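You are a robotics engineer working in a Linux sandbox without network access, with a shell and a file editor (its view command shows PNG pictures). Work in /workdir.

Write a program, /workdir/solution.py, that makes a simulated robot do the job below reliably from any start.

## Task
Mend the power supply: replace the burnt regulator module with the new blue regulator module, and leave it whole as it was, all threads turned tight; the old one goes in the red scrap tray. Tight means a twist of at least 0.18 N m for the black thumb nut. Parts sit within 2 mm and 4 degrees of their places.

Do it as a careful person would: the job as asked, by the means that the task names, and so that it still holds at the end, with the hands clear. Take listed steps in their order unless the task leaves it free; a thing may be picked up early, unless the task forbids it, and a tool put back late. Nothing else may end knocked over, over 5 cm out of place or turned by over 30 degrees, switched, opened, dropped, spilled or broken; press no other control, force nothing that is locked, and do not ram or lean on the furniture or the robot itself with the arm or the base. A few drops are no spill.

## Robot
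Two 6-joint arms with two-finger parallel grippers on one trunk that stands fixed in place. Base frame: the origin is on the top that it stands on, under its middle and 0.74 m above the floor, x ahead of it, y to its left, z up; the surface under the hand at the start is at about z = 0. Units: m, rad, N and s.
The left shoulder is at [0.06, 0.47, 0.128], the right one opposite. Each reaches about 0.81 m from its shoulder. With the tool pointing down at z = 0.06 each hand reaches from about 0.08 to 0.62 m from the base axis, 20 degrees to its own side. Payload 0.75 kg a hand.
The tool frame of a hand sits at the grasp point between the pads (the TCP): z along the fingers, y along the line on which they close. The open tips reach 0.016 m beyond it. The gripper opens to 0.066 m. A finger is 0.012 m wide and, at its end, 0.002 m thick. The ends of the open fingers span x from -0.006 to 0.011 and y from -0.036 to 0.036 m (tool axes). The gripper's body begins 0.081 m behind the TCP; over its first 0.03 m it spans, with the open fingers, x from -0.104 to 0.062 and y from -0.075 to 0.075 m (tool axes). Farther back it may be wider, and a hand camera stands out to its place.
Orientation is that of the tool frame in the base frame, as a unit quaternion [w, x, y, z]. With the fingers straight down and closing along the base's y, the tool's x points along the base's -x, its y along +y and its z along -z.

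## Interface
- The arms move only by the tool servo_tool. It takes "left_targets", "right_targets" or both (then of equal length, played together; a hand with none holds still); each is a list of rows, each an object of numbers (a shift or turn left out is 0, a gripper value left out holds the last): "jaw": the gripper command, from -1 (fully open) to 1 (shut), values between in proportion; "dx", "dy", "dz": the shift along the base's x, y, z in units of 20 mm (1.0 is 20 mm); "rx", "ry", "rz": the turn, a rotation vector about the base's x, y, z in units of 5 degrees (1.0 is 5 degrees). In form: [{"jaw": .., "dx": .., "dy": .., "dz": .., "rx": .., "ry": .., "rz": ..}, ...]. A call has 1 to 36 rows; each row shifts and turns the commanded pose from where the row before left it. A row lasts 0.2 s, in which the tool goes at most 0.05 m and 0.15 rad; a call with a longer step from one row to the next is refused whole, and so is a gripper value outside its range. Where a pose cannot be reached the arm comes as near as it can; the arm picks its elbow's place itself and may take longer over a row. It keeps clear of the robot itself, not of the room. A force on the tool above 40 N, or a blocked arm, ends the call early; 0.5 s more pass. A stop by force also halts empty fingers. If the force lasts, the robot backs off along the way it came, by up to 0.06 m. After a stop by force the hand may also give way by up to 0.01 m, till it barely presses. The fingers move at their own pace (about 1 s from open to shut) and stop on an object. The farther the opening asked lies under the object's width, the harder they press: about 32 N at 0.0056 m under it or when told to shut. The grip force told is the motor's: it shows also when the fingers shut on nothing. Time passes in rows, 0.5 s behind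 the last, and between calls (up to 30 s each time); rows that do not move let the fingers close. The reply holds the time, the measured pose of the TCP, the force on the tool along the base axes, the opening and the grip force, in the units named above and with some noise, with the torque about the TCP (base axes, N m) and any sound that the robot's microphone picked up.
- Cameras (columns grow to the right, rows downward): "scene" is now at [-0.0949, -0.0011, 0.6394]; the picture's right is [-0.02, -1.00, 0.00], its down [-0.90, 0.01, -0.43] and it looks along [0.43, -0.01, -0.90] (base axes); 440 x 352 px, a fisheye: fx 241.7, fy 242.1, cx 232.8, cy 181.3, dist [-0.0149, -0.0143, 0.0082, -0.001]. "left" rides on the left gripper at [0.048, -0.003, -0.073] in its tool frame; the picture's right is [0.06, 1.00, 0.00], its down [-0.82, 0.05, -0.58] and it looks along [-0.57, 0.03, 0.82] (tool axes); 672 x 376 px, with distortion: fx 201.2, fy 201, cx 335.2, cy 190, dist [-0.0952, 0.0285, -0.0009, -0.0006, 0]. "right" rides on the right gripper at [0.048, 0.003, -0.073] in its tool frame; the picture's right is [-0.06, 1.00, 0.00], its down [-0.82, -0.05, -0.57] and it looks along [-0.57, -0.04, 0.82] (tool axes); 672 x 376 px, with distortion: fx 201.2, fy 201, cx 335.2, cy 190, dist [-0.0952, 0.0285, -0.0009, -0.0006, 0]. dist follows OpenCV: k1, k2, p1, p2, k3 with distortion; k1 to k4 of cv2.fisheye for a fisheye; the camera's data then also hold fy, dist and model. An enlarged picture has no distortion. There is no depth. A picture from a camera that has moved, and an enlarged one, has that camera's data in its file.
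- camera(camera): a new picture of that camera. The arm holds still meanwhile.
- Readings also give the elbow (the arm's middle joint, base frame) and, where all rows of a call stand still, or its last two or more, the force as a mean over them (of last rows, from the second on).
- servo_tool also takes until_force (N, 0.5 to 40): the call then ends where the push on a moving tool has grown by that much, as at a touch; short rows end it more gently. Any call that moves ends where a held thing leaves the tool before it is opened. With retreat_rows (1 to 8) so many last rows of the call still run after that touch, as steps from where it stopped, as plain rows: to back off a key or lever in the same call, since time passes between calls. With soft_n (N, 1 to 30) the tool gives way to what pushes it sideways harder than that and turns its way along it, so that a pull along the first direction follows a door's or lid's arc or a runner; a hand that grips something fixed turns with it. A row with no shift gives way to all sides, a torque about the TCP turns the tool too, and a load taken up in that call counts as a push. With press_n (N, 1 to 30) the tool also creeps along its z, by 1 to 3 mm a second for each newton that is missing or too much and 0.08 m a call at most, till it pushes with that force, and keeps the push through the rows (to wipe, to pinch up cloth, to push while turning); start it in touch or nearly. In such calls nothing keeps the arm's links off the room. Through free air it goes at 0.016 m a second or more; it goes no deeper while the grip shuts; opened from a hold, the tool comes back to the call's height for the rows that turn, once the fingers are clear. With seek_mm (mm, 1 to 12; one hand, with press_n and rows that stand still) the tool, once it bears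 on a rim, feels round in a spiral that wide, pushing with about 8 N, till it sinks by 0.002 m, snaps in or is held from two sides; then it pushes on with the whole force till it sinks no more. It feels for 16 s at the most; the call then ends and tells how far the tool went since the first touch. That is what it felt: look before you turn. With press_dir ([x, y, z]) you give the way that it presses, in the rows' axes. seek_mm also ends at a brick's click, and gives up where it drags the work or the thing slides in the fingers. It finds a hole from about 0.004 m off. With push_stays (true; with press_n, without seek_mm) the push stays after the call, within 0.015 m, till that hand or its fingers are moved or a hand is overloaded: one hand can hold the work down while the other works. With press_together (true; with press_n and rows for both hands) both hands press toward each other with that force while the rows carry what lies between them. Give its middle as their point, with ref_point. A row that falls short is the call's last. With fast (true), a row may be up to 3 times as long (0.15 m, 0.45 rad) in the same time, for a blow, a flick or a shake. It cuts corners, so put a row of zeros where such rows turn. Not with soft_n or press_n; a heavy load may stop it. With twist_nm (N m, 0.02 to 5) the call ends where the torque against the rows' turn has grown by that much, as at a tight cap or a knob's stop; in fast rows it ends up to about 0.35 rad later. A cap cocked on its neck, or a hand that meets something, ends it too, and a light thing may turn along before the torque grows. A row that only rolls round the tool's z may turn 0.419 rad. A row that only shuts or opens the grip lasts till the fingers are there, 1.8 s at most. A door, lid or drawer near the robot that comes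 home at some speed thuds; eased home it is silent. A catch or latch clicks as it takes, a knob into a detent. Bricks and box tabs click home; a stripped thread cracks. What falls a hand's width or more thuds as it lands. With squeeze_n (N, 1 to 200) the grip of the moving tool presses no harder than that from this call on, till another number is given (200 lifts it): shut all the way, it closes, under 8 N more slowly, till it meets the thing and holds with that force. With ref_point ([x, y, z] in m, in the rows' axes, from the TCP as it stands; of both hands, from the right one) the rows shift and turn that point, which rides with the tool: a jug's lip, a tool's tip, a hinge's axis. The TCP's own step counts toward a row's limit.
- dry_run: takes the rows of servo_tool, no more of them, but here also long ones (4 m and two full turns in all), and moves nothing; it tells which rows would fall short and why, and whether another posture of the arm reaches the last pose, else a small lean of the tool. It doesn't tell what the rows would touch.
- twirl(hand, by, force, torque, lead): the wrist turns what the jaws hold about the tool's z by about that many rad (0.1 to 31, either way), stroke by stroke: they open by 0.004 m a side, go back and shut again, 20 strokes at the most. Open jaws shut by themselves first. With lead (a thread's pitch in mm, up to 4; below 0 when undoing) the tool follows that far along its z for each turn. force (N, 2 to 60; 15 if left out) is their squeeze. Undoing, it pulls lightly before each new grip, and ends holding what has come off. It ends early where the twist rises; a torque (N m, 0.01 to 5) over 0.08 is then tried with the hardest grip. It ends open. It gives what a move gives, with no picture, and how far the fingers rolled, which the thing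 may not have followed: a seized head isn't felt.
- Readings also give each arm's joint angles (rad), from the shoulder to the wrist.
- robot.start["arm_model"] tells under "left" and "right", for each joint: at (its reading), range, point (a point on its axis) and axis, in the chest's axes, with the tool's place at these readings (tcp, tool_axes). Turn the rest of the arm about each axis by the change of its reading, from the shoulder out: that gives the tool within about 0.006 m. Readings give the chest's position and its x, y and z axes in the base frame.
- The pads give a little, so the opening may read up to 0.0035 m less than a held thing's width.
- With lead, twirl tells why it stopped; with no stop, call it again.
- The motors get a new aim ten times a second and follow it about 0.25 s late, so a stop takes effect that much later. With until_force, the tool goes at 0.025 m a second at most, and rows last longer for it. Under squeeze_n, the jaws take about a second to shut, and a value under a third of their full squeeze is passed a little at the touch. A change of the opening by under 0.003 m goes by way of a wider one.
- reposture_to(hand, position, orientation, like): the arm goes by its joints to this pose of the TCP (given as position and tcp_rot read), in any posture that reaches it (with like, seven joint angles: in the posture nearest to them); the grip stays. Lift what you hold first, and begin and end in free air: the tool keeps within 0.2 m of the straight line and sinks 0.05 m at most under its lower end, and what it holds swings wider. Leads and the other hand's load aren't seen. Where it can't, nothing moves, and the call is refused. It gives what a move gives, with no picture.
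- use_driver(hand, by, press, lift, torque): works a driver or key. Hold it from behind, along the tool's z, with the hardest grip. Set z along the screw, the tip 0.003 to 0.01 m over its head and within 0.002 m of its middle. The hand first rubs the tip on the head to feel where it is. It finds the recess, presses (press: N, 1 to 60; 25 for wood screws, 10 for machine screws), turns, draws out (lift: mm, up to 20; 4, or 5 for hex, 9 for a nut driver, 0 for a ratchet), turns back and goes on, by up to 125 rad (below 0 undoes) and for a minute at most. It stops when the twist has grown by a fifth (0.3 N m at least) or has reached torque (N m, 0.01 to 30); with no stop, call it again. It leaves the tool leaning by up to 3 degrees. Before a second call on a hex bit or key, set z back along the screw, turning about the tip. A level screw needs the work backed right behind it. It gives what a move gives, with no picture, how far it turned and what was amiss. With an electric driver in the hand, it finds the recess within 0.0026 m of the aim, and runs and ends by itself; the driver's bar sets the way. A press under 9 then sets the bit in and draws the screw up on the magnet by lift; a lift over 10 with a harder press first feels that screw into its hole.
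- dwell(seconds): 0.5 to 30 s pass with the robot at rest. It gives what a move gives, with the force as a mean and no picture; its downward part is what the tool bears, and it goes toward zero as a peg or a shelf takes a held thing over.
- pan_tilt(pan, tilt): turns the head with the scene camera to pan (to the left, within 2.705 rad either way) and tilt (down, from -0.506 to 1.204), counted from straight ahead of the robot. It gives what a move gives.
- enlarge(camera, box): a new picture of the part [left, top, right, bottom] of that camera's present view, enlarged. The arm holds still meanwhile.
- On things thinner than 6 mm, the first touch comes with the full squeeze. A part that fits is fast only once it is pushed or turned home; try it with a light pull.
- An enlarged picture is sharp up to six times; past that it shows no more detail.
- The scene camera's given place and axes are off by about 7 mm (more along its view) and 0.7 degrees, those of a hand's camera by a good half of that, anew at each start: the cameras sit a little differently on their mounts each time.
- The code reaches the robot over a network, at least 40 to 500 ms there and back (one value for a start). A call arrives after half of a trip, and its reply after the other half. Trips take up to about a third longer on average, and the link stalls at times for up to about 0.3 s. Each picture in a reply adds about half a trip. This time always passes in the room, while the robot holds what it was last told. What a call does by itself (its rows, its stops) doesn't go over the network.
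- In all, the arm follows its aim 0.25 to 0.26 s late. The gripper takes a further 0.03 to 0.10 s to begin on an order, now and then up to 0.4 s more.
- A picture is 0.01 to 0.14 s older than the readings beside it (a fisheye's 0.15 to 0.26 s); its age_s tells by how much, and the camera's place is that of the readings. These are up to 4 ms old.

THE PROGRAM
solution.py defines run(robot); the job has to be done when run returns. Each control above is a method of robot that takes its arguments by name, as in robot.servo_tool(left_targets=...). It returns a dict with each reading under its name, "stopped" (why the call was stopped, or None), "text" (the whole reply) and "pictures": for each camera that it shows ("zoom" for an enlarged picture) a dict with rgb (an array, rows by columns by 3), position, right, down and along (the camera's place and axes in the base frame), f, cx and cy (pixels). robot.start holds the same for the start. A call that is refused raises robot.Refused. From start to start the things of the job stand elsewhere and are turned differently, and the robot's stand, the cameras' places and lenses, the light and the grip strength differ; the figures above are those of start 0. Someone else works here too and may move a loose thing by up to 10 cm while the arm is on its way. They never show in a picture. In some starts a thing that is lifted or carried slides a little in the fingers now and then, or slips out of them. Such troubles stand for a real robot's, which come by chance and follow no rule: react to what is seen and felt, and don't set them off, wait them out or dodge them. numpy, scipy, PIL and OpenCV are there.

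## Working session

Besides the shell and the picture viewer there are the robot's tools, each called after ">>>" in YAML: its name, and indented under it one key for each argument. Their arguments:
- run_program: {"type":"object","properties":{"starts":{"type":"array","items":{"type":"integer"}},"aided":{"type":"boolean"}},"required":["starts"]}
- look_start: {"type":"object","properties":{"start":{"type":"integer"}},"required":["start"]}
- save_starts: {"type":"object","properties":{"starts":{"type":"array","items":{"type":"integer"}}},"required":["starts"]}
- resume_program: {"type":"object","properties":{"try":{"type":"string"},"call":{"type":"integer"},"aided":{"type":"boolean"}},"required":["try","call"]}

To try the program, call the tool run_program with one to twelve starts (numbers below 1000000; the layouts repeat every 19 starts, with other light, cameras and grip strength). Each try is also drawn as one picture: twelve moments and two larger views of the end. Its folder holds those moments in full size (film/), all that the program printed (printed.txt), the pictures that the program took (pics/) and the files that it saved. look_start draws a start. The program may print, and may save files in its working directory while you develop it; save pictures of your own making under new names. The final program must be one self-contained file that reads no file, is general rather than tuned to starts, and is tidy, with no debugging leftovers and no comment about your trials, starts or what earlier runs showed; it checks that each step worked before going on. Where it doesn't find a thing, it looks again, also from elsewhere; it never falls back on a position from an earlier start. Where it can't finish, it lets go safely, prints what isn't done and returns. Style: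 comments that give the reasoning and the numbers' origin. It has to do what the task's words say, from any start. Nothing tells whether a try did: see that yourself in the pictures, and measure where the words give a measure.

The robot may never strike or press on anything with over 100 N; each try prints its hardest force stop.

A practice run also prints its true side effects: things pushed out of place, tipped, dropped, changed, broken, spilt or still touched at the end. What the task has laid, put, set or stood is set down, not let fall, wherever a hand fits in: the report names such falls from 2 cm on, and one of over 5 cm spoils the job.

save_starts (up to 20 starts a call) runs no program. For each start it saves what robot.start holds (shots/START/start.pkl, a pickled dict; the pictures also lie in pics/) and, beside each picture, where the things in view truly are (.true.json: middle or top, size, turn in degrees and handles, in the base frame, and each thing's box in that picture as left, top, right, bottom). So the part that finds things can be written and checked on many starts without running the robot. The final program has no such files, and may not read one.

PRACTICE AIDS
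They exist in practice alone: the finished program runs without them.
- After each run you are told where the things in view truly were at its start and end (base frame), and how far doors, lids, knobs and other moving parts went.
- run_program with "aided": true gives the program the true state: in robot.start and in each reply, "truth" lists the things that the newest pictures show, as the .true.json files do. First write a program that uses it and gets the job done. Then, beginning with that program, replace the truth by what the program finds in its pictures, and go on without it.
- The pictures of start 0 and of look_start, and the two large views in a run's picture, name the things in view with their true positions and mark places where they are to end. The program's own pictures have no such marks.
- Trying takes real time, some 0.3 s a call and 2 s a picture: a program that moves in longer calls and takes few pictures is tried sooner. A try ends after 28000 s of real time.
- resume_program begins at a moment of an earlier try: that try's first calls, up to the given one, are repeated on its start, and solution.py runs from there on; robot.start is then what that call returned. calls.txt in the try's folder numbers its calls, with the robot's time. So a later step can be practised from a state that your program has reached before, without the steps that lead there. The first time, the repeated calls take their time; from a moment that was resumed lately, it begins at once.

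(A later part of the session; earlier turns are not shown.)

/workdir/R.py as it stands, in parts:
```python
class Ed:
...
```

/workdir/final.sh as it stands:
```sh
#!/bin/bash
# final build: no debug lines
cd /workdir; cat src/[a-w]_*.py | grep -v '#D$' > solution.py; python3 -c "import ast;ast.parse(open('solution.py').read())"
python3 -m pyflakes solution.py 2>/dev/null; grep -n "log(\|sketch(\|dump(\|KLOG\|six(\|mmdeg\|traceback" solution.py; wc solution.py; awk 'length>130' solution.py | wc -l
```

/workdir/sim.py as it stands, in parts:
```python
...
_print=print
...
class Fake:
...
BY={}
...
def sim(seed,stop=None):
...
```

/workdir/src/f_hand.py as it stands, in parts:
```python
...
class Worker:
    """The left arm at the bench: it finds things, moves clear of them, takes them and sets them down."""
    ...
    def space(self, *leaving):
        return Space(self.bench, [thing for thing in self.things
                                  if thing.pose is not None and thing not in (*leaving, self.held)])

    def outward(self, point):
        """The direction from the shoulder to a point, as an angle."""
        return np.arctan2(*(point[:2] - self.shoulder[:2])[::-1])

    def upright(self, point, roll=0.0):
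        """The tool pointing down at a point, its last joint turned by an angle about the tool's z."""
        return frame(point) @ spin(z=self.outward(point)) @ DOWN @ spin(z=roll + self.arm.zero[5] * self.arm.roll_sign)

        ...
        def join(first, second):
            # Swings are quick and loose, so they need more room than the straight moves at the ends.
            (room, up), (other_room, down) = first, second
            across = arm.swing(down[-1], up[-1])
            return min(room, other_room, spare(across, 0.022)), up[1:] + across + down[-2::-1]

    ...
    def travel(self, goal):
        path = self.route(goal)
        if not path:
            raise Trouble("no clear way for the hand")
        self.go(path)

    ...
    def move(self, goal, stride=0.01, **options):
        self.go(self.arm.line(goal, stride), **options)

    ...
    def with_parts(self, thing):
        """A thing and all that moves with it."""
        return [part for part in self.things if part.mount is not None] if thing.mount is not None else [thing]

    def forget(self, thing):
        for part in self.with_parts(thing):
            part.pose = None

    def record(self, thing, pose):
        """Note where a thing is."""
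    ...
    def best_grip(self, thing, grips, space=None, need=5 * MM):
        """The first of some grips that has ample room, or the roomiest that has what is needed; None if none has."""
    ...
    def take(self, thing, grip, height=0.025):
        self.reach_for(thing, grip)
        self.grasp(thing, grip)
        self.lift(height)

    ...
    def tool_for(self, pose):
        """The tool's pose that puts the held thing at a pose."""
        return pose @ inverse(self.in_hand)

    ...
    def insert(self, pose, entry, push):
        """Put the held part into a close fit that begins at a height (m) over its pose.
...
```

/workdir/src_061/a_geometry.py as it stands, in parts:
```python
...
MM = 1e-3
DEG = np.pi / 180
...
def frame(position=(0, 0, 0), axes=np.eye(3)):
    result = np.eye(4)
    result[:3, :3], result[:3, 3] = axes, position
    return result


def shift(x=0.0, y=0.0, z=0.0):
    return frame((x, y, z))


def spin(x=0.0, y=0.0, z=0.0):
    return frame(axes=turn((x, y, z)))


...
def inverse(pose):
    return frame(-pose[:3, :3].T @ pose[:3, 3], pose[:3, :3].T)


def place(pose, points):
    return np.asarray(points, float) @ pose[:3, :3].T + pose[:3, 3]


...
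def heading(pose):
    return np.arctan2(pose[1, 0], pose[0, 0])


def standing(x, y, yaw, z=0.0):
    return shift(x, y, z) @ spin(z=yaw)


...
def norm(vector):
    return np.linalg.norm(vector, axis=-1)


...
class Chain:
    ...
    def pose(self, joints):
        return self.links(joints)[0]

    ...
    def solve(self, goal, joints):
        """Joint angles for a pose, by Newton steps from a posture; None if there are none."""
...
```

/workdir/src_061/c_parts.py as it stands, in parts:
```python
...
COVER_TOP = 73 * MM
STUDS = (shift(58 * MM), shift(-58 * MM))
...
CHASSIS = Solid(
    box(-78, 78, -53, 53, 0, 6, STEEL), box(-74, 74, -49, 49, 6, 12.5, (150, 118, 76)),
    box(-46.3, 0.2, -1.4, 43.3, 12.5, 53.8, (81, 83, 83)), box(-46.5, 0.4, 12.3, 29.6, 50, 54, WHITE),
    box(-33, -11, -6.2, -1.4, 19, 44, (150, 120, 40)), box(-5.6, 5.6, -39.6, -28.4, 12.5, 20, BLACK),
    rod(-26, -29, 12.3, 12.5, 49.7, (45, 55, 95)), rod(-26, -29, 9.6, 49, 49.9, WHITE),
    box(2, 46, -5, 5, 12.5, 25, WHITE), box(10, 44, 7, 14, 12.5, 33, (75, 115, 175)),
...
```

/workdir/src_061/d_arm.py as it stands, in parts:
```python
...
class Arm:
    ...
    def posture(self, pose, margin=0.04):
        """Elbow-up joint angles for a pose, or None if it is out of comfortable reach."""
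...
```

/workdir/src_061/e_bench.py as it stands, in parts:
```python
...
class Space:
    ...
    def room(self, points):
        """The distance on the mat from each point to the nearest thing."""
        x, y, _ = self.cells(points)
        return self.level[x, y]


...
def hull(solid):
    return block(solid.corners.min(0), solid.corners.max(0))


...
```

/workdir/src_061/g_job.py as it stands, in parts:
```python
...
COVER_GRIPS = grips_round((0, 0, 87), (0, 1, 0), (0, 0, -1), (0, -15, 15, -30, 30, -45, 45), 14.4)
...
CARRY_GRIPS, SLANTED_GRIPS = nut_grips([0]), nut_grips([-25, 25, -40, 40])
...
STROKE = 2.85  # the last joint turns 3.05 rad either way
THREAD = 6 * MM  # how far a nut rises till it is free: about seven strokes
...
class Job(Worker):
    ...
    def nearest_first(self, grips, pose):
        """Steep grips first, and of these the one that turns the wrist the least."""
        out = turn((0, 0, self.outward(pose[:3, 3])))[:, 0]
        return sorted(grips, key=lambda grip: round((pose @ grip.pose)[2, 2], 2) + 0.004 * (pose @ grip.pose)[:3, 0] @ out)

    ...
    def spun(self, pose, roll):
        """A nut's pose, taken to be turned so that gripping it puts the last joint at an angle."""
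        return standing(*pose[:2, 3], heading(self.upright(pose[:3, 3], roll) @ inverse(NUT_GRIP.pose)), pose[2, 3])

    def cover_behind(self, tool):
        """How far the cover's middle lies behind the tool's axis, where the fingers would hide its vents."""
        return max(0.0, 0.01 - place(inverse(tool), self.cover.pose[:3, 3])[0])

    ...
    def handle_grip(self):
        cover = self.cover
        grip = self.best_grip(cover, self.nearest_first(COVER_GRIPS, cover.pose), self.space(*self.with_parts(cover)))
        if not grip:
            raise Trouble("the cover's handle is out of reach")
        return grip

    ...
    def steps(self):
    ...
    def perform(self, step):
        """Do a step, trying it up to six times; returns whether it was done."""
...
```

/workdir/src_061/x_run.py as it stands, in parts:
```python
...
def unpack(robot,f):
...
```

```bash
cd /workdir; cat > t70.py <<'E'
exec(open('t63.py').read())
j=unpack(Fake(),'runs/063_start106/state09.pkl'); a=j.arm
print=_print
print(j.shoulder, j.cover.pose[:3,3], heading(j.cover.pose)/DEG)
for x,y,yaw in((.389,.0685,-103),(.3825,.081,-95)):
  P=standing(x,y,yaw*DEG,j.cover.pose[2,3])
  for stud in STUDS:
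    seat=j.spun(P@stud@shift(z=COVER_TOP+THREAD-MM),.15-STROKE); tool=seat@CARRY_GRIPS[0].pose
    out=[]
    for h in(0,.03,.045,.055,.06,.07,.08):
        p=shift(z=h)@tool; j0=a.posture(tool)
        out.append((h,round(norm(p[:3,3]-.2*p[:3,2]-a.chain.points[1]),4),a.posture(p) is not None, j0 is not None and a.chain.solve(p,j0) is not None))
    print(tool[:3,3].round(3),out)
E
python3 t70.py; sed -n '/def lift_cover/,/def scrap/p' src/g_job.py | head -60; sed -n '/def put_cover_on/,/def sight_stud/p' src/g_job.py
```

```text
[0.06 0.47 0.13] [0.38 0.08 0.  ] -96.31818055525169
[0.38 0.01 0.1 ] [(0, np.float64(0.581), True, True), (0.03, np.float64(0.5906), True, True), (0.045, np.float64(0.5958), True, True), (0.055, np.float64(0.5995), False, True), (0.06, np.float64(0.6014), False, True), (0.07, np.float64(0.6053), False, True), (0.08, np.float64(0.6094), False, False)]
[0.4  0.13 0.1 ] [(0, np.float64(0.5139), True, True), (0.03, np.float64(0.5247), True, True), (0.045, np.float64(0.5306), True, True), (0.055, np.float64(0.5348), True, True), (0.06, np.float64(0.5369), True, True), (0.07, np.float64(0.5413), True, True), (0.08, np.float64(0.5458), True, True)]
[0.38 0.02 0.1 ] [(0, np.float64(0.5731), True, True), (0.03, np.float64(0.5827), True, True), (0.045, np.float64(0.5881), True, True), (0.055, np.float64(0.5918), True, True), (0.06, np.float64(0.5937), True, True), (0.07, np.float64(0.5977), True, True), (0.08, np.float64(0.6018), False, True)]
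[0.39 0.14 0.1 ] [(0, np.float64(0.4952), True, True), (0.03, np.float64(0.5063), True, True), (0.045, np.float64(0.5124), True, True), (0.055, np.float64(0.5167), True, True), (0.06, np.float64(0.5189), True, True), (0.07, np.float64(0.5235), True, True), (0.08, np.float64(0.5281), True, True)]
    def lift_cover(self):
        cover, chassis = self.cover, self.chassis
        if cover.mount is not None:
            self.locate(cover)
            self.take(cover, self.handle_grip(), 0.03)
            self.move(shift(z=0.07) @ self.arm.pose)
        self.settle(cover)
        # The cover looks alike from both ends; only the open chassis tells which end has the socket.
        front = chassis.front
        self.locate(chassis)
        if chassis.front @ front < 0:
            cover.pose, cover.front = cover.pose @ spin(z=np.pi), -cover.front

    # ---- changing the modules

    def scrap_old_module(self):
    def put_cover_on(self):
        cover, chassis = self.cover, self.chassis
        if cover.mount is None:
            self.settle(cover)
            self.locate(chassis)
            space = self.space(cover, *self.with_parts(chassis))
            ends = chassis.pose, shift(z=0.09) @ chassis.pose
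            grips = [grip for grip in self.nearest_first(COVER_GRIPS, chassis.pose)
                     if all(self.room_for(space, end @ grip.pose, grip.opening, 0) > 0.01 for end in ends)]
            grip = self.best_grip(cover, grips, space)
            if not grip:
                raise Trouble("the cover's handle is out of reach")
            self.take(cover, grip, 0.04)
            self.regard()
            self.travel(shift(z=0.09) @ self.tool_for(chassis.pose))
            self.regard()
            # The cover hides what lies below it, so it feels its way down.
            if self.lower(shift(z=0.04) @ self.tool_for(chassis.pose)) > 0:
                raise Trouble("something is in the cover's way")
            # On the studs' tips it would stand 14 mm high, on one of them 7 mm.
            self.insert(chassis.pose, 0.0135, lambda goal: self.lower(goal) < 3.5 * MM)
            cover.mount = np.eye(4)
            self.let_go(chassis.pose)
        self.locate(cover)
        log('cover on', six(cover.pose))  #D
        if abs(cover.pose[2, 3]) > 3.5 * MM or cover.pose[2, 2] < np.cos(2.5 * DEG):
            cover.mount = None
            raise Trouble("the cover does not sit on the chassis")

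    def sight_stud(self, hole):
```

```bash
cd /workdir; sed -n '/def handle_grip/,/def lift_cover/p' src/g_job.py; sed -n '/def scrap_old_module/,/def put_cover_on/p' src/g_job.py; sed -n '/def with_parts/,/def confirm/p' src/f_hand.py; sed -n '/def space/,/def body/p' src/f_hand.py; grep -n "^BACK\|^STROKE\|^COVER_GRIPS\|^CARRY_GRIPS\|^NUT_GRIP" src/[a-w]_*.py; python3 layouts.py 2>/dev/null | head -22 | cut -c1-150
```

```text
    def handle_grip(self):
        cover = self.cover
        grip = self.best_grip(cover, self.nearest_first(COVER_GRIPS, cover.pose), self.space(*self.with_parts(cover)))
        if not grip:
            raise Trouble("the cover's handle is out of reach")
        return grip

    def lift_cover(self):
    def scrap_old_module(self):
        old = self.old
        if not self.held:
            self.locate(self.tray)
            if old.mount is not None:
                self.locate(self.chassis)
                grip = self.best_grip(old, self.nearest_first(PULL_GRIPS, old.pose), self.space(old, self.chassis))
            elif self.scrapped():
                return
            else:
                self.locate(old)
                grip = self.best_grip(old, steep(MODULE_GRIPS, old.pose))
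                if not grip:
                    self.bench.slope_from(old)
                    grip = self.best_grip(old, steep(MODULE_GRIPS, old.pose), need=3 * MM)
            if not grip:
                raise Trouble("the burnt module is out of reach")
            self.reach_for(old, grip, self.chassis if old.mount is not None else old)
            self.grasp(old, grip)
            if old.mount is not None and not self.comes_off(14):  # the socket holds with about 8 N
                raise Trouble("the burnt module sticks in its socket")
            self.lift(0.035)
        else:
            self.locate(self.tray)
        self.regard()
        pose = self.resting_pose([self.tray.pose @ shift(z=TRAY_FLOOR)])
        self.travel(shift(z=0.04) @ self.tool_for(pose))
        before = self.tray.pose
        self.confirm(self.tray, 0.01)
        self.set_down(self.tray.pose @ inverse(before) @ pose)
        old.pose = None  # it settles as it likes
        if not self.scrapped():
            raise Trouble("the burnt module does not lie in the tray")

    def scrapped(self):
        """Whether something as dark and as large as the burnt module lies within the red tray."""
        self.locate(self.tray)
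        view = self.look_at(self.tray, self.tray.pose)
        flat = tone(view.flatten(self.tray.pose @ shift(z=0.02), (0.045, 0.037), MM))
        redness = flat[..., 0] - flat[..., 1]
        other = redness < 0.4 * np.percentile(redness, 75)
        other = cv2.morphologyEx(other.astype(np.uint8), cv2.MORPH_OPEN, np.ones((7, 7), np.uint8))
        log('in tray', other.sum(), np.percentile(redness, [5, 25, 75]))  #D
        return 400 < other.sum() < 3000  # square millimetres; the module's faces have 700 to 1750

    def plug_new_module(self):
        new, arm, chassis = self.new, self.arm, self.chassis
        if self.held:
            self.locate(chassis)
        elif new.mount is not None:
            self.locate(chassis)
            self.reach_for(new, PLUG_GRIP, chassis)
            self.grasp(new, PLUG_GRIP)
            self.lift(0.03)
        else:
            self.align_supply()
            self.turn_new_module()
            self.take(new, PLUG_GRIP)
        self.regard()
        for height in (0.035, 0.015):
            (self.travel if height > 0.02 else self.move)(self.tool_for(chassis.pose @ shift(z=height) @ SEAT))
            self.regard()
            self.confirm(chassis, margin=0)

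        def push(goal):
            """The socket's rim stands 7 mm above the seat. Its contacts yield at 12 N and then snap."""
            if self.lower(goal, 15) < 5 * MM and not arm.snapped:
                self.lower(goal, 24)
            return arm.snapped

        self.insert(chassis.pose @ SEAT, 7 * MM, push)
        self.move(shift(z=-3 * MM) @ arm.pose, 0.003, free=False)  # ease the push before the fingers open
        new.mount = SEAT
        self.let_go(chassis.pose @ SEAT)
        self.confirm(chassis, 0.01, 0)
        view = self.look_at(new, new.pose)
        fit = best_of(self.measure(new, view, new.pose @ shift(0, y * MM, z * MM), (3 * MM, 3 * MM, 5 * MM, DEG, DEG, DEG))
                      for y, z in itertools.product((0, -2, 2), (0, 5)))
        log('seated', fit and six(inverse(new.pose) @ fit.pose))  #D
        if not fit or gap(new.pose, fit.pose)[2] > 2.5 * MM:
            raise Trouble("the new module is not home in its socket")

    # ---- closing the supply

    def put_cover_on(self):
    def with_parts(self, thing):
        """A thing and all that moves with it."""
        return [part for part in self.things if part.mount is not None] if thing.mount is not None else [thing]

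    def forget(self, thing):
        for part in self.with_parts(thing):
            part.pose = None

    def record(self, thing, pose):
        """Note where a thing is."""
        if thing.symmetry == 2 and pose[:3, 0] @ thing.front < 0:
            pose = pose @ spin(z=np.pi)
        for part in self.with_parts(thing):
            part.pose = pose if part is thing else pose @ inverse(thing.mount) @ part.mount
            part.front = part.pose[:3, 0]
            self.bench.forget(part.solid, part.pose)
        check(self, thing)  #D

    def confirm(self, thing, within=6 * MM, margin=0.012):
    def space(self, *leaving):
        return Space(self.bench, [thing for thing in self.things
                                  if thing.pose is not None and thing not in (*leaving, self.held)])

    def outward(self, point):
        """The direction from the shoulder to a point, as an angle."""
        return np.arctan2(*(point[:2] - self.shoulder[:2])[::-1])

    def upright(self, point, roll=0.0):
        """The tool pointing down at a point, its last joint turned by an angle about the tool's z."""
        return frame(point) @ spin(z=self.outward(point)) @ DOWN @ spin(z=roll + self.arm.zero[5] * self.arm.roll_sign)

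    def body(self, opening):
src/f_hand.py:9:BACK = 35 * MM  # from this far back the camera sees a thing between the fingers
src/g_job.py:28:COVER_GRIPS = grips_round((0, 0, 87), (0, 1, 0), (0, 0, -1), (0, -15, 15, -30, 30, -45, 45), 14.4)
src/g_job.py:32:NUT_GRIP = Grip((0, 0, 10.5), (0, 1, 0), (0, 0, -1), 24.4, 25, PAD * (0, 0, 1))
src/g_job.py:35:CARRY_GRIPS, SLANTED_GRIPS = nut_grips([0]), nut_grips([-25, 25, -40, 40])
src/g_job.py:39:STROKE = 2.85  # the last joint turns 3.05 rad either way
power supply chassis [0.314, 0.06, 0.042] [0.156, 0.106, 0.084] -56.0
power supply cover [0.314, 0.06, 0.053] [0.156, 0.106, 0.089] -56.0
blue regulator module [0.395, 0.209, 0.01] [0.038, 0.02, 0.046] -114.0
black thumb nut [0.282, 0.109, 0.079] [0.025, 0.025, 0.013] -56.0
serial card [0.298, -0.127, 0.044] [0.1, 0.012, 0.076] -90.0
video card [0.266, -0.127, 0.044] [0.1, 0.012, 0.076] -90.0
processor card [0.33, -0.127, 0.044] [0.1, 0.012, 0.076] -90.0
memory card [0.234, -0.127, 0.044] [0.1, 0.012, 0.076] -90.0
sound card [0.362, -0.127, 0.044] [0.1, 0.012, 0.076] -90.0
program card [0.394, -0.127, 0.044] [0.1, 0.012, 0.076] -90.0
pink card holder [0.315, -0.127, 0.018] [0.116, 0.188, 0.036] -90.0
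spacer sleeve [0.452, -0.077, 0.046] [0.014, 0.014, 0.081] 90.0
red scrap tray [0.43, 0.325, 0.014] [0.1, 0.084, 0.028] 133.0
0 0.314,0.060, -56|0.395,0.209,-114|0.430,0.325, 133|-|0.315,-0.127, -90
1 0.377,0.088, -28|0.220,0.002,-169|-|0.285,0.265, -90|0.315,-0.127, -90
2 0.298,0.164,-100|0.184,0.231,  20|0.279,0.355,-103|0.185,0.365, -90|-
3 0.254,0.080, -64|0.407,0.017,  -5|-|-|0.315,-0.127, -90
4 0.262,0.079, -67|0.398,0.037,-116|-|0.285,0.265, -90|0.315,-0.127, -90
5 0.395,0.104, -59|0.309,0.339,  57|0.191,0.153,  38|-|0.315,-0.127, -90
6 0.261,0.032, -92|0.270,0.183, 144|-|-|0.315,-0.127, -90
7 0.206,0.076, -94|0.244,0.376, 157|0.389,0.232,-170|0.235,0.265, -90|-
8 0.324,0.060, -80|0.199,0.243,-176|0.400,0.259, -52|0.285,0.265, -90|-
```

```bash
cd /workdir; cat > t71.py <<'E'
"""dry run with the supply put elsewhere, biased to the edge of reach; no slips"""
import sys; A,B=int(sys.argv[1]),int(sys.argv[2]); V=len(sys.argv)>3
exec(open('t63.py').read())
VERB=V
make0=make
def make(seed):
    j=make0(seed); r=j.rng; j.slips=j.moves=0
    j.bench.forget(CHASSIS,j.chassis.pose); j.fixtures=j.bench.heights.copy()
    sp=j.space(*j.with_parts(j.cover))
    for k in range(20000):
        P=standing(r.uniform(.18,.44),r.uniform(.0,.2),r.uniform(-np.pi,np.pi),j.chassis.pose[2,3])
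        d=norm(P[:2,3]-j.shoulder[:2])
        if (d>.5 or k>15000) and sp.room(place(P,hull(CHASSIS))).min()>.015: break
    j.cover.front=P[:3,0]; j.record(j.cover,P); j.T[j.chassis]=j.chassis.pose.copy(); j.home=j.chassis.pose.copy()
    j.file+=' %s %d d=%.3f'%(P[:2,3].round(3),heading(P)/DEG,d)
    return j
for seed in range(A,B): sim(seed)
E
(timeout 560 python3 t71.py 1000 1019 > /tmp/a1.txt 2>&1 &) ; timeout 560 python3 t71.py 1019 1038 > /tmp/a2.txt 2>&1; sleep 15; cat /tmp/a1.txt /tmp/a2.txt | cut -c1-220
```

```text
1000 050_start12 [0.2  0.15] 175 d=0.346 OK 17 s; 
1001 053_start13 [0.37 0.04] 3 d=0.531 OK 22 s; 
1002 055_start33 [0.28 0.2 ] 89 d=0.353 OK 23 s; 
1003 053_start15 [0.32 0.04] 163 d=0.503 OK 26 s; 
1004 057_start35 [0.4  0.03] 21 d=0.559 OK 37 s; 
1005 053_start17 [0.33 0.04] 92 d=0.505 OK 28 s; 
1006 053_start18 [0.39 0.07] -33 d=0.520 OK 34 s; 
1007 049_start0 [0.43 0.1 ] 11 d=0.522 OK 30 s; 
1008 054_start1 [0.34 0.05] 45 d=0.507 OK 36 s; 
1009 057_start21 [0.2 0.2] 31 d=0.305 OK 22 s; 
1010 057_start22 [0.3  0.03] 88 d=0.501 OK 22 s; 
1011 054_start4 [0.27 0.01] 5 d=0.503 OK 14 s; 
1012 050_start5 [0.35 0.05] -115 d=0.514 OK 22 s; 
1013 049_start6 [0.34 0.04] 77 d=0.507 OK 30 s; 
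1014 050_start7 [0.34 0.04] 11 d=0.514 OK 17 s; 
1015 054_start8 [0.38 0.07] 9 d=0.512 OK 38 s; 
1016 057_start47 [0.44 0.11] -81 d=0.520 OK 50 s; 
1017 058_start67 [0.27 0.01] 10 d=0.505 OK 37 s; 
1018 050_start11 [0.35 0.04] -72 d=0.519 OK 30 s; 
1019 053_start12 [0.2 0.1] 18 d=0.396 OK 31 s; 
1020 053_start13 [0.38 0.07] -10 d=0.513 OK 24 s; 
1021 053_start14 [0.26 0.18] 6 d=0.347 FAIL step 7 55 s; there is no room to turn the new module x6
1022 058_start72 [0.33 0.04] 88 d=0.502 OK 24 s; 
1023 054_start16 [0.36 0.03] 0 d=0.529 OK 17 s; 
1024 053_start17 [0.33 0.04] -62 d=0.502 OK 24 s; 
1025 053_start18 [0.34 0.03] -87 d=0.521 OK 33 s; 
1026 058_start57 [0.44 0.11] 163 d=0.523 OK 26 s; 
1027 055_start20 [0.36 0.05] 84 d=0.518 OK 33 s; 
1028 055_start21 [0.36 0.15] 39 d=0.434 OK 37 s; 
1029 055_start22 [0.28 0.01] 179 d=0.508 OK 25 s; 
1030 054_start4 [0.28 0.01] -172 d=0.507 OK 23 s; 
1031 050_start5 [0.34 0.05] 80 d=0.503 OK 22 s; 
1032 050_start6 [0.37 0.07] -174 d=0.505 OK 24 s; 
1033 050_start7 [0.34 0.03] -20 d=0.524 OK 18 s; 
1034 054_start8 [0.41 0.08] 13 d=0.523 OK 42 s; 
1035 050_start9 [0.37 0.05] 93 d=0.524 OK 35 s; 
1036 053_start10 [0.3  0.03] 92 d=0.501 OK 32 s; 
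```

```bash
cd /workdir; cat > /tmp/e.py <<'E'
import sys; sys.path.insert(0,'/workdir')
from R import Ed
r=Ed('f_hand')
r("""    def body(self, opening):""","""    def over(self, pose, height):
        \"\"\"The tool a height (m) above a pose; at the edge of its reach it leans about that pose towards the shoulder.\"\"\"
        axes = frame(pose[:3, 3]) @ spin(z=self.outward(pose[:3, 3]))
        poses = [axes @ spin(y=-lean * DEG) @ shift(z=height) @ inverse(axes) @ pose for lean in range(0, 15, 2)]
        return next((pose for pose in poses if self.arm.posture(pose) is not None), poses[0])

    def body(self, opening):""")
r=Ed('g_job')
r("self.travel(shift(z=0.045) @ tool @ shift(-self.cover_behind(tool)))","self.travel(self.over(tool @ shift(-self.cover_behind(tool)), 0.045))")
r("self.move(shift(z=0.07) @ self.tool_for(seat(cover.pose @ stud)))  # from","self.move(self.over(self.tool_for(seat(cover.pose @ stud)), 0.07))  # from")
r("""        \"\"\"Whether the hand can get at both nuts and at the socket of a supply that stands at a pose.\"\"\"
        tools = [self.upright(place(pose @ stud, (0, 0, 0.13)), roll) for stud in STUDS for roll in (-2.5, -1, 1, 2.5)]
""","""        \"\"\"Whether the hand can get at both nuts and at the socket of a supply that stands at a pose, and lift its cover.\"\"\"
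        tools = [self.upright(place(pose @ stud, (0, 0, 0.13)), roll) for stud in STUDS for roll in (-2.5, -1, 1, 2.5)]
        tools.append(self.upright(place(shift(z=COVER_LIFT) @ pose @ COVER_GRIPS[0].pose, (0, 0, 0))))
""")
r("""        grip = self.best_grip(cover, self.nearest_first(COVER_GRIPS, cover.pose), self.space(*self.with_parts(cover)))
""","""        grips = [grip for grip in self.nearest_first(COVER_GRIPS, cover.pose)
                 if self.arm.posture(shift(z=COVER_LIFT) @ cover.pose @ grip.pose) is not None]
        grip = self.best_grip(cover, grips, self.space(*self.with_parts(cover)))
""")
r("""            self.take(cover, self.handle_grip(), 0.03)
            self.move(shift(z=0.07) @ self.arm.pose)
""","""            self.take(cover, self.handle_grip(), 0.03)
            self.move(shift(z=COVER_LIFT - 0.03) @ self.arm.pose)
""")
E
python3 /tmp/e.py; sed -n 1,60p src/g_job.py; cat src/x_run.py; sed -n '/^def check/,/^def /p' src/x_dbg.py
```

```text
# ---------------------------------------------------------------- the job

def grips_round(point, closing, zero, angles, width):
    """Grips along one line, pointing at angles (degrees) round it, with the camera on either side."""
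    closing = np.array(closing, float)
    return [Grip(point, side * closing, turn(closing * angle * DEG) @ zero, width) for angle in angles for side in (1, -1)]


def nut_grips(leans):
    """Grips on a loose nut from all sides. It lies a little way onto the pads, or it may tip over their edge."""
    return [Grip((0, 0, 10.5), way[:, 1], way @ turn((0, lean * DEG, 0)) @ UPRIGHT, 24.4, 25, PAD * (0.35, 0, 1))
            for lean in leans for way in (turn((0, 0, yaw * DEG)) for yaw in range(0, 360, 18))]


ALL_ROUND = np.arange(-180, 180, 7.5)
MODULE_GRIPS = (grips_round((-2, 0, 23), (0, 0, 1), (0, 1, 0), ALL_ROUND, 46)  # from the tab's end to the top
                + grips_round((0, 10.5, 30.5), (0, 0, 1), (0, -1, 0), np.arange(-55, 56, 5), 31)  # the heat sink alone
                + grips_round((0, 0, 30), (1, 0, 0), (0, 1, 0), ALL_ROUND, 38)  # across the board
                + grips_round((0, 10.5, 30.5), (1, 0, 0), (0, -1, 0), np.arange(-45, 46, 15), 34)  # across the fins
                + grips_round((0, 5.1, 36), (0, 1, 0), (0, 0, -1), ALL_ROUND, 20.4))  # from the chip to the fins
# Between the transformer and the stud there is room only for fingers on the chip and the fins.
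PULL_GRIPS = grips_round((0, 5.1, 35), (0, 1, 0), (0, 0, -1), (0, -15), 20.4)
# A module that lies on its side can be taken so at a slant, which the socket allows too.
# At 37 degrees the camera clears the mat by about 13 mm.
PLUG_GRIP = Grip((0, 5.1, 37), (0, -1, 0), (np.sin(37 * DEG), 0, -np.cos(37 * DEG)), 20.4)
COVER_GRIPS = grips_round((0, 0, 87), (0, 1, 0), (0, 0, -1), (0, -15, 15, -30, 30, -45, 45), 14.4)
HANDLE_END_GRIPS = grips_round((0, 0, 92), (1, 0, 0), (0, 0, -1), (0, -25, 25, -45, 45, -65, 65, -85, 85), 44)
TRANSFORMER_GRIPS = grips_round((-23, 26, 44), (1, 0, 0), (0, 0, -1), (0,), 46.5)
# The nut lies on the tool's axis, the fingertips 4 mm above its underside.
NUT_GRIP = Grip((0, 0, 10.5), (0, 1, 0), (0, 0, -1), 24.4, 25, PAD * (0, 0, 1))
# To take a twist it must lie on the middle of the pads, or they roll off it.
WRENCH_GRIP = Grip((0, 0, 10.5), (0, 1, 0), (0, 0, -1), 24.4)
CARRY_GRIPS, SLANTED_GRIPS = nut_grips([0]), nut_grips([-25, 25, -40, 40])
PLUG_HAND = hand_points(PLUG_GRIP.opening)
# Room round a part that is laid aside, and for the steps to come: ample, enough, and the last resort.
COVER_MARGINS, NUT_MARGINS, LATER_MARGINS = (0.022, 0.012, 0.007), (0.035, 0.022, 0.015), (0.025, 0.012, 0)
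STROKE = 2.85  # the last joint turns 3.05 rad either way
THREAD = 6 * MM  # how far a nut rises till it is free: about seven strokes
TIGHT = 0.3  # N m: well over the 0.18 asked for, and well under the 0.5 at which the fingers slip


def steep(grips, pose):
    """Those grips that come from 33 degrees above the bench or more (20 well above it), the steepest first."""
    slopes, heights = np.reshape([(pose @ grip.pose)[2, 2:] for grip in grips], (-1, 2)).T
    limits = -np.sin(np.where(heights > 0.05, 20, 33) * DEG)
    return [grips[k] for k in np.argsort(np.round(slopes, 2), kind="stable") if slopes[k] < limits[k]]


def spaced(spots, distance):
    """Those spots that lie more than a distance (m) from all that were taken before them."""
    taken = []
    for spot in spots:
        if all(norm(spot - other) > distance for other in taken):
            taken.append(spot)
    return taken


def stands_clear(space, points, margin):

# ---- debugging harness
MAXCALLS=1500; STEPNO=[0]; KLOG=[]; ROBOT=None; COUNT=[0]; TRUTH={}; NAMES={'the chassis':'power supply chassis','the cover':'power supply cover','the scrap tray':'red scrap tray','the new module':'blue regulator module','the burnt module':'burnt regulator module','a thumb nut':'black thumb nut'}
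class Spy:
    def __init__(s,r,n=0): s.r=r; s.start=r.start; s.Refused=r.Refused; s.n=n; s.t=0
    def __getattr__(s,k):
        f=getattr(s.r,k)
        def g(**kw):
            assert s.n<MAXCALLS,'too many calls'
            out=f(**kw); s.n+=1; s.t=out.get('t',s.t)
            if out.get('truth'): TRUTH['now']=out['truth']
            h=[l for l in said(out) if l.startswith('heard')]
            if h or out.get('stopped'): log('!!',k,h,(out.get('stopped') or '')[:70])
            if 'out of reach' in out.get('text',''): log('!!',[l for l in said(out) if 'reach' in l],out.get('left_joint angles'))
            return out
        return g
def log(*a):
    print('[%d]'%(ROBOT.n if ROBOT else 0),*[round(float(x),4) if isinstance(x,(float,np.floating)) else x for x in a],file=LOG,flush=True)
def dump(name,**kw): save('%s%d.pkl'%(name,ROBOT.n),kw)
def sketch(view,thing,pose,others,E=None):
    if not ROBOT: return
    im=draw(view,pose,thing.solid.edges(view,pose,others) if E is None else E,col=(255,0,0)); k=0
    while os.path.exists('f%04d_%d.jpg'%(ROBOT.n,k)): k+=1
    Image.fromarray(im).save('f%04d_%d.jpg'%(ROBOT.n,k),quality=88)
    if not k: save('v%04d.pkl'%ROBOT.n,dict(view=vd(view),name=thing.name,pose=pose,others=[p for _,p in others]))
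def check(job,thing):
    c=place(thing.pose,thing.solid.middle); T=[t for t in TRUTH.get('now',[]) if t['name']==NAMES[thing.name] and 'centre' in t]
    if T: t=min(T,key=lambda t:norm(c-t['centre'])); log('   truth',thing.name,c/MM,'off',(c-t['centre'])/MM,'yaw',round(t['yaw'],1))
def pack(job):
    ix=lambda t:None if t is None else job.things.index(t)
    d={k:v for k,v in job.__dict__.items() if k not in('robot','arm','things','chassis','cover','tray','new','old','nuts','bench','head','views','held','grip','strokes','failed_grips')}
    return dict(d=d,things=[{k:v for k,v in t.__dict__.items() if k in('pose','mount','front','fallen')} for t in job.things],heights=job.bench and job.bench.heights,head=job.head and vd(job.head),views=[vd(v) for v in job.views],held=ix(job.held),grip=job.grip and job.grip.__dict__,n=ROBOT.n,
      arm={k:v for k,v in job.arm.__dict__.items() if k not in('robot','chain','reply')},start=job.start0)
def unpack(robot,f):
    p=load(f); live=robot.start; robot.start=p['start']; job=Job(robot); job.__dict__.update(p['d']); job.arm.__dict__.update(p['arm'])
    for t,x in zip(job.things,p['things']): t.__dict__.update(x)
    if p['heights'] is not None: job.bench=Bench.__new__(Bench); job.bench.heights=p['heights']
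    job.head=p['head'] and dv(p['head']); job.views=[dv(v) for v in p['views']]; job.held=None if p['held'] is None else job.things[p['held']]
    if p['grip']: job.grip=Grip.__new__(Grip); job.grip.__dict__.update(p['grip'])
    robot.n=p['n']
    if 'left_position' in live: job.arm.note(live)
    return job
import sys, traceback
LOG=sys.stdout
def run(robot):
    global ROBOT,LOG
    LOG=open('log.txt','w'); ROBOT=robot=Spy(robot); first=0
    if 'left' in robot.start['pictures'] and 'right' in robot.start['pictures'] and robot.start.get('t',1)==0: job=Job(robot); job.start0={k:v for k,v in robot.start.items() if k!='truth'}
    else: job=unpack(robot,RESUME); first=int(RESUME[-6:-4])
    for k,(name,step) in list(enumerate(job.steps()))[first:LAST]:
        STEPNO[0]=k; save('klog.pkl',KLOG); save('state%02d.pkl'%k,pack(job)); log('=====',k,name,robot.t,'cpu',time.process_time())
        try:
            if not job.perform(step): raise Trouble('gave up')
        except Exception as e:
            save('klog.pkl',KLOG); log(traceback.format_exc()); print('FAILED',k,name,robot.n,repr(e)); return
    save('klog.pkl',KLOG); save('state%02d.pkl'%(k+1),pack(job)); log('===== end',robot.t,'cpu',time.process_time())
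PERFORM=lambda job,step: step()
```

```bash
cd /workdir; cat > /tmp/e.py <<'E'
import sys; sys.path.insert(0,'/workdir')
from R import Ed
r=Ed('g_job')
r("STROKE = 2.85 ","COVER_LIFT = 0.1  # lifted so far, the cover's rim is 16 mm above the studs' tips\nSTROKE = 2.85 ")
r("tools.append(self.upright(place(shift(z=COVER_LIFT) @ pose @ COVER_GRIPS[0].pose, (0, 0, 0))))","tools.append(self.upright((shift(z=COVER_LIFT) @ pose @ COVER_GRIPS[0].pose)[:3, 3]))")
E
python3 /tmp/e.py; grep -n "^COVER = \|^COVER_TOP\|^STUDS\|^STUD_TIPS" -A3 src/c_parts.py | head -30
cat > t72.py <<'E'
exec(open('t63.py').read())
def log(*a):
    if a[0] in('slide','TROUBLE'): EV.append(' '.join(map(str,a[:3])))
for L in sorted(BY):
    out=[]
    for lift in (0.03,0.1):
        COVER_LIFT=lift; j=make(sorted(BY).index(L)); j.slips=j.moves=0; EV.clear()
        ok=j.perform(j.steps()[1][1]); out.append((ok,EV[:]))
    _print(L,j.file,out if out[0]!=out[1] else ('same',out[0]),flush=True)
E
timeout 570 python3 t72.py
cat > src/x_e60.py <<'E'
def _over(self,pose,height):
    axes=frame(pose[:3,3])@spin(z=self.outward(pose[:3,3]))
    return axes@spin(y=-8*DEG)@shift(z=height)@inverse(axes)@pose
Worker.over=_over
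E
./mk.sh 11 runs/063_start106/state09.pkl src/x_e60.py
```

```text
64:COVER_TOP = 73 * MM
65:STUDS = (shift(58 * MM), shift(-58 * MM))
66-# The flat inside a stud's chamfer mirrors the room, so it may show bright, dark or mottled.
67:STUD_TIPS = [ring(np.array([0, 0, 83.5 * MM]), radius * MM, step)
68-             for radius, step in ((2.05, LIGHTER), (1.9, DARKER), (1.95, ANY))]
69-SEAT = shift(27 * MM, 0, 18 * MM)  # a module's frame when it is plugged in
70-CHASSIS = Solid(
--
78:COVER = Solid(box(-78, 78, -53, 53, 8.5, 73, BEIGE), box(-22, 22, -7, 7, 73, 97, BLACK))
79-TOP_VENTS = Grille(shift(z=COVER_TOP), (-32, 32), 10)
80-SIDE_VENTS = Grille(shift(0, 53 * MM, 41.5 * MM) @ spin(x=-np.pi / 2), (0,), 15)
81-NUT = Solid(rod(0, 0, 6, 0, 5, BLACK, 12), rod(0, 0, 12.3, 5, 12.2, BLACK, 36),
0 058_start57 ('same', (True, ['slide [-19.63   3.83   0.     0.     0.    16.  ] 1']))
1 054_start1 ('same', (True, []))
2 057_start21 ('same', (True, []))
3 058_start60 ('same', (True, ['slide [  0.   0.   0.   0.   0. -22.] 1']))
4 055_start23 ('same', (True, ['slide [  0.   0.   0.   0.   0. -16.] 1']))
5 050_start5 ('same', (True, []))
6 050_start6 ('same', (True, []))
7 057_start45 ('same', (True, []))
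8 057_start46 ('same', (True, []))
9 050_start9 ('same', (True, []))
10 058_start67 ('same', (True, ['slide [ 0.  0.  0.  0.  0. 10.] 1']))
11 050_start11 ('same', (True, ['slide [-22.34  26.95   0.     0.     0.     0.  ] 1']))
12 054_start12 ('same', (True, []))
13 053_start13 ('same', (True, []))
14 053_start14 ('same', (True, []))
15 058_start72 ('same', (True, []))
16 055_start35 ('same', (True, []))
17 053_start17 ('same', (True, []))
18 053_start18 ('same', (True, []))
```

>>> resume_program:
  try: "063_start106"
  call: 595
  aided: true

```text
start 106: the program ran to its end; ended at 1477 s after 224 calls; force stops 0; side effects: none; picture: runs/064_start106/film.png
truly, at the start (base frame, m): power supply chassis middle [0.41, 0.056, 0.042], turned -95.0 degrees; power supply cover middle [0.41, 0.056, 0.053], turned -95.0 degrees; blue regulator module middle [0.308, 0.19, 0.01], turned -17.0 degrees; black thumb nut middle [0.414, 0.114, 0.079], turned -95.0 degrees; black thumb nut middle [0.405, -0.002, 0.079], turned -95.0 degrees; red scrap tray top [0.413, 0.236, 0.004], turned 9.0 degrees; sound card middle [0.362, -0.127, 0.044], turned -90.0 degrees; processor card middle [0.33, -0.127, 0.044], turned -90.0 degrees; program card middle [0.394, -0.127, 0.044], turned -90.0 degrees; serial card middle [0.298, -0.127, 0.044], turned -90.0 degrees; video card middle [0.266, -0.127, 0.044], turned -90.0 degrees; spacer sleeve middle [0.452, -0.078, 0.046], turned 90.0 degrees; spacer sleeve middle [0.452, -0.124, 0.046], turned 90.0 degrees; memory card middle [0.234, -0.127, 0.044], turned -90.0 degrees; pink card holder middle [0.315, -0.127, 0.018], turned -90.0 degrees; green blade fuse middle [0.452, -0.172, 0.024], turned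 -90.0 degrees
truly, at the end (base frame, m): power supply chassis middle [0.375, 0.094, 0.042], turned -99.0 degrees; power supply cover middle [0.375, 0.094, 0.053], turned -99.0 degrees; blue regulator module middle [0.375, 0.065, 0.042], turned -99.0 degrees; black thumb nut middle [0.384, 0.151, 0.079], turned -26.0 degrees; black thumb nut middle [0.365, 0.036, 0.079], turned -10.0 degrees; burnt regulator module middle [0.4, 0.229, 0.022], turned 97.0 degrees; red scrap tray top [0.415, 0.236, 0.004], turned 9.0 degrees; red scrap tray middle [0.415, 0.236, 0.014], turned -171.0 degrees; holding bar middle [0.34, -0.423, 0.018], turned -90.0 degrees; spacer sleeve middle [0.452, -0.078, 0.046], turned 90.0 degrees; pink bar rest middle [0.34, -0.423, 0.007], turned -90.0 degrees; pink module holder middle [0.285, 0.265, 0.011], turned -90.0 degrees; sound card middle [0.362, -0.127, 0.044], turned -90.0 degrees; program card middle [0.394, -0.127, 0.044], turned -90.0 degrees; processor card middle [0.33, -0.127, 0.044], turned -90.0 degrees; serial card middle [0.298, -0.127, 0.044], turned -90.0 degrees
a thumb nut is tightened to 0.27 N m
a thumb nut is tightened to 0.35 N m
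```

```bash
cd /workdir; grep -n "stud\|hover\|TROUBLE" runs/064_start106/log.txt | cut -c1-140; sed -i "s/the cover's rim is 16 mm above the studs' tips/the cover's rim is 24 mm above the studs' tips/" src/g_job.py; ./final.sh; cp solution.py data/solution_065.py
```

```text
16:[621] stud 1.0 [ 0.47 -0.57 -0.    0.    0.   -0.  ]
20:[625] hover 0.0 0.0 [ 0.56 -0.78 16.64 -0.26 -0.2   0.18]
85:[728] stud 1.0 [ 0.25 -1.05  0.   -0.    0.   -0.  ]
89:[732] hover 0.0 0.0 [ 1.1  -1.11 17.34 -0.06 -0.35  0.11]
145:    return np.log(np.asarray(rgb, np.float32) + 12)
1387:            patches = sorted(self.bench.patches(self.fixtures), key=lambda patch: abs(np.log(patch[0] / area)))
  2325  14913 120640 solution.py
0
```

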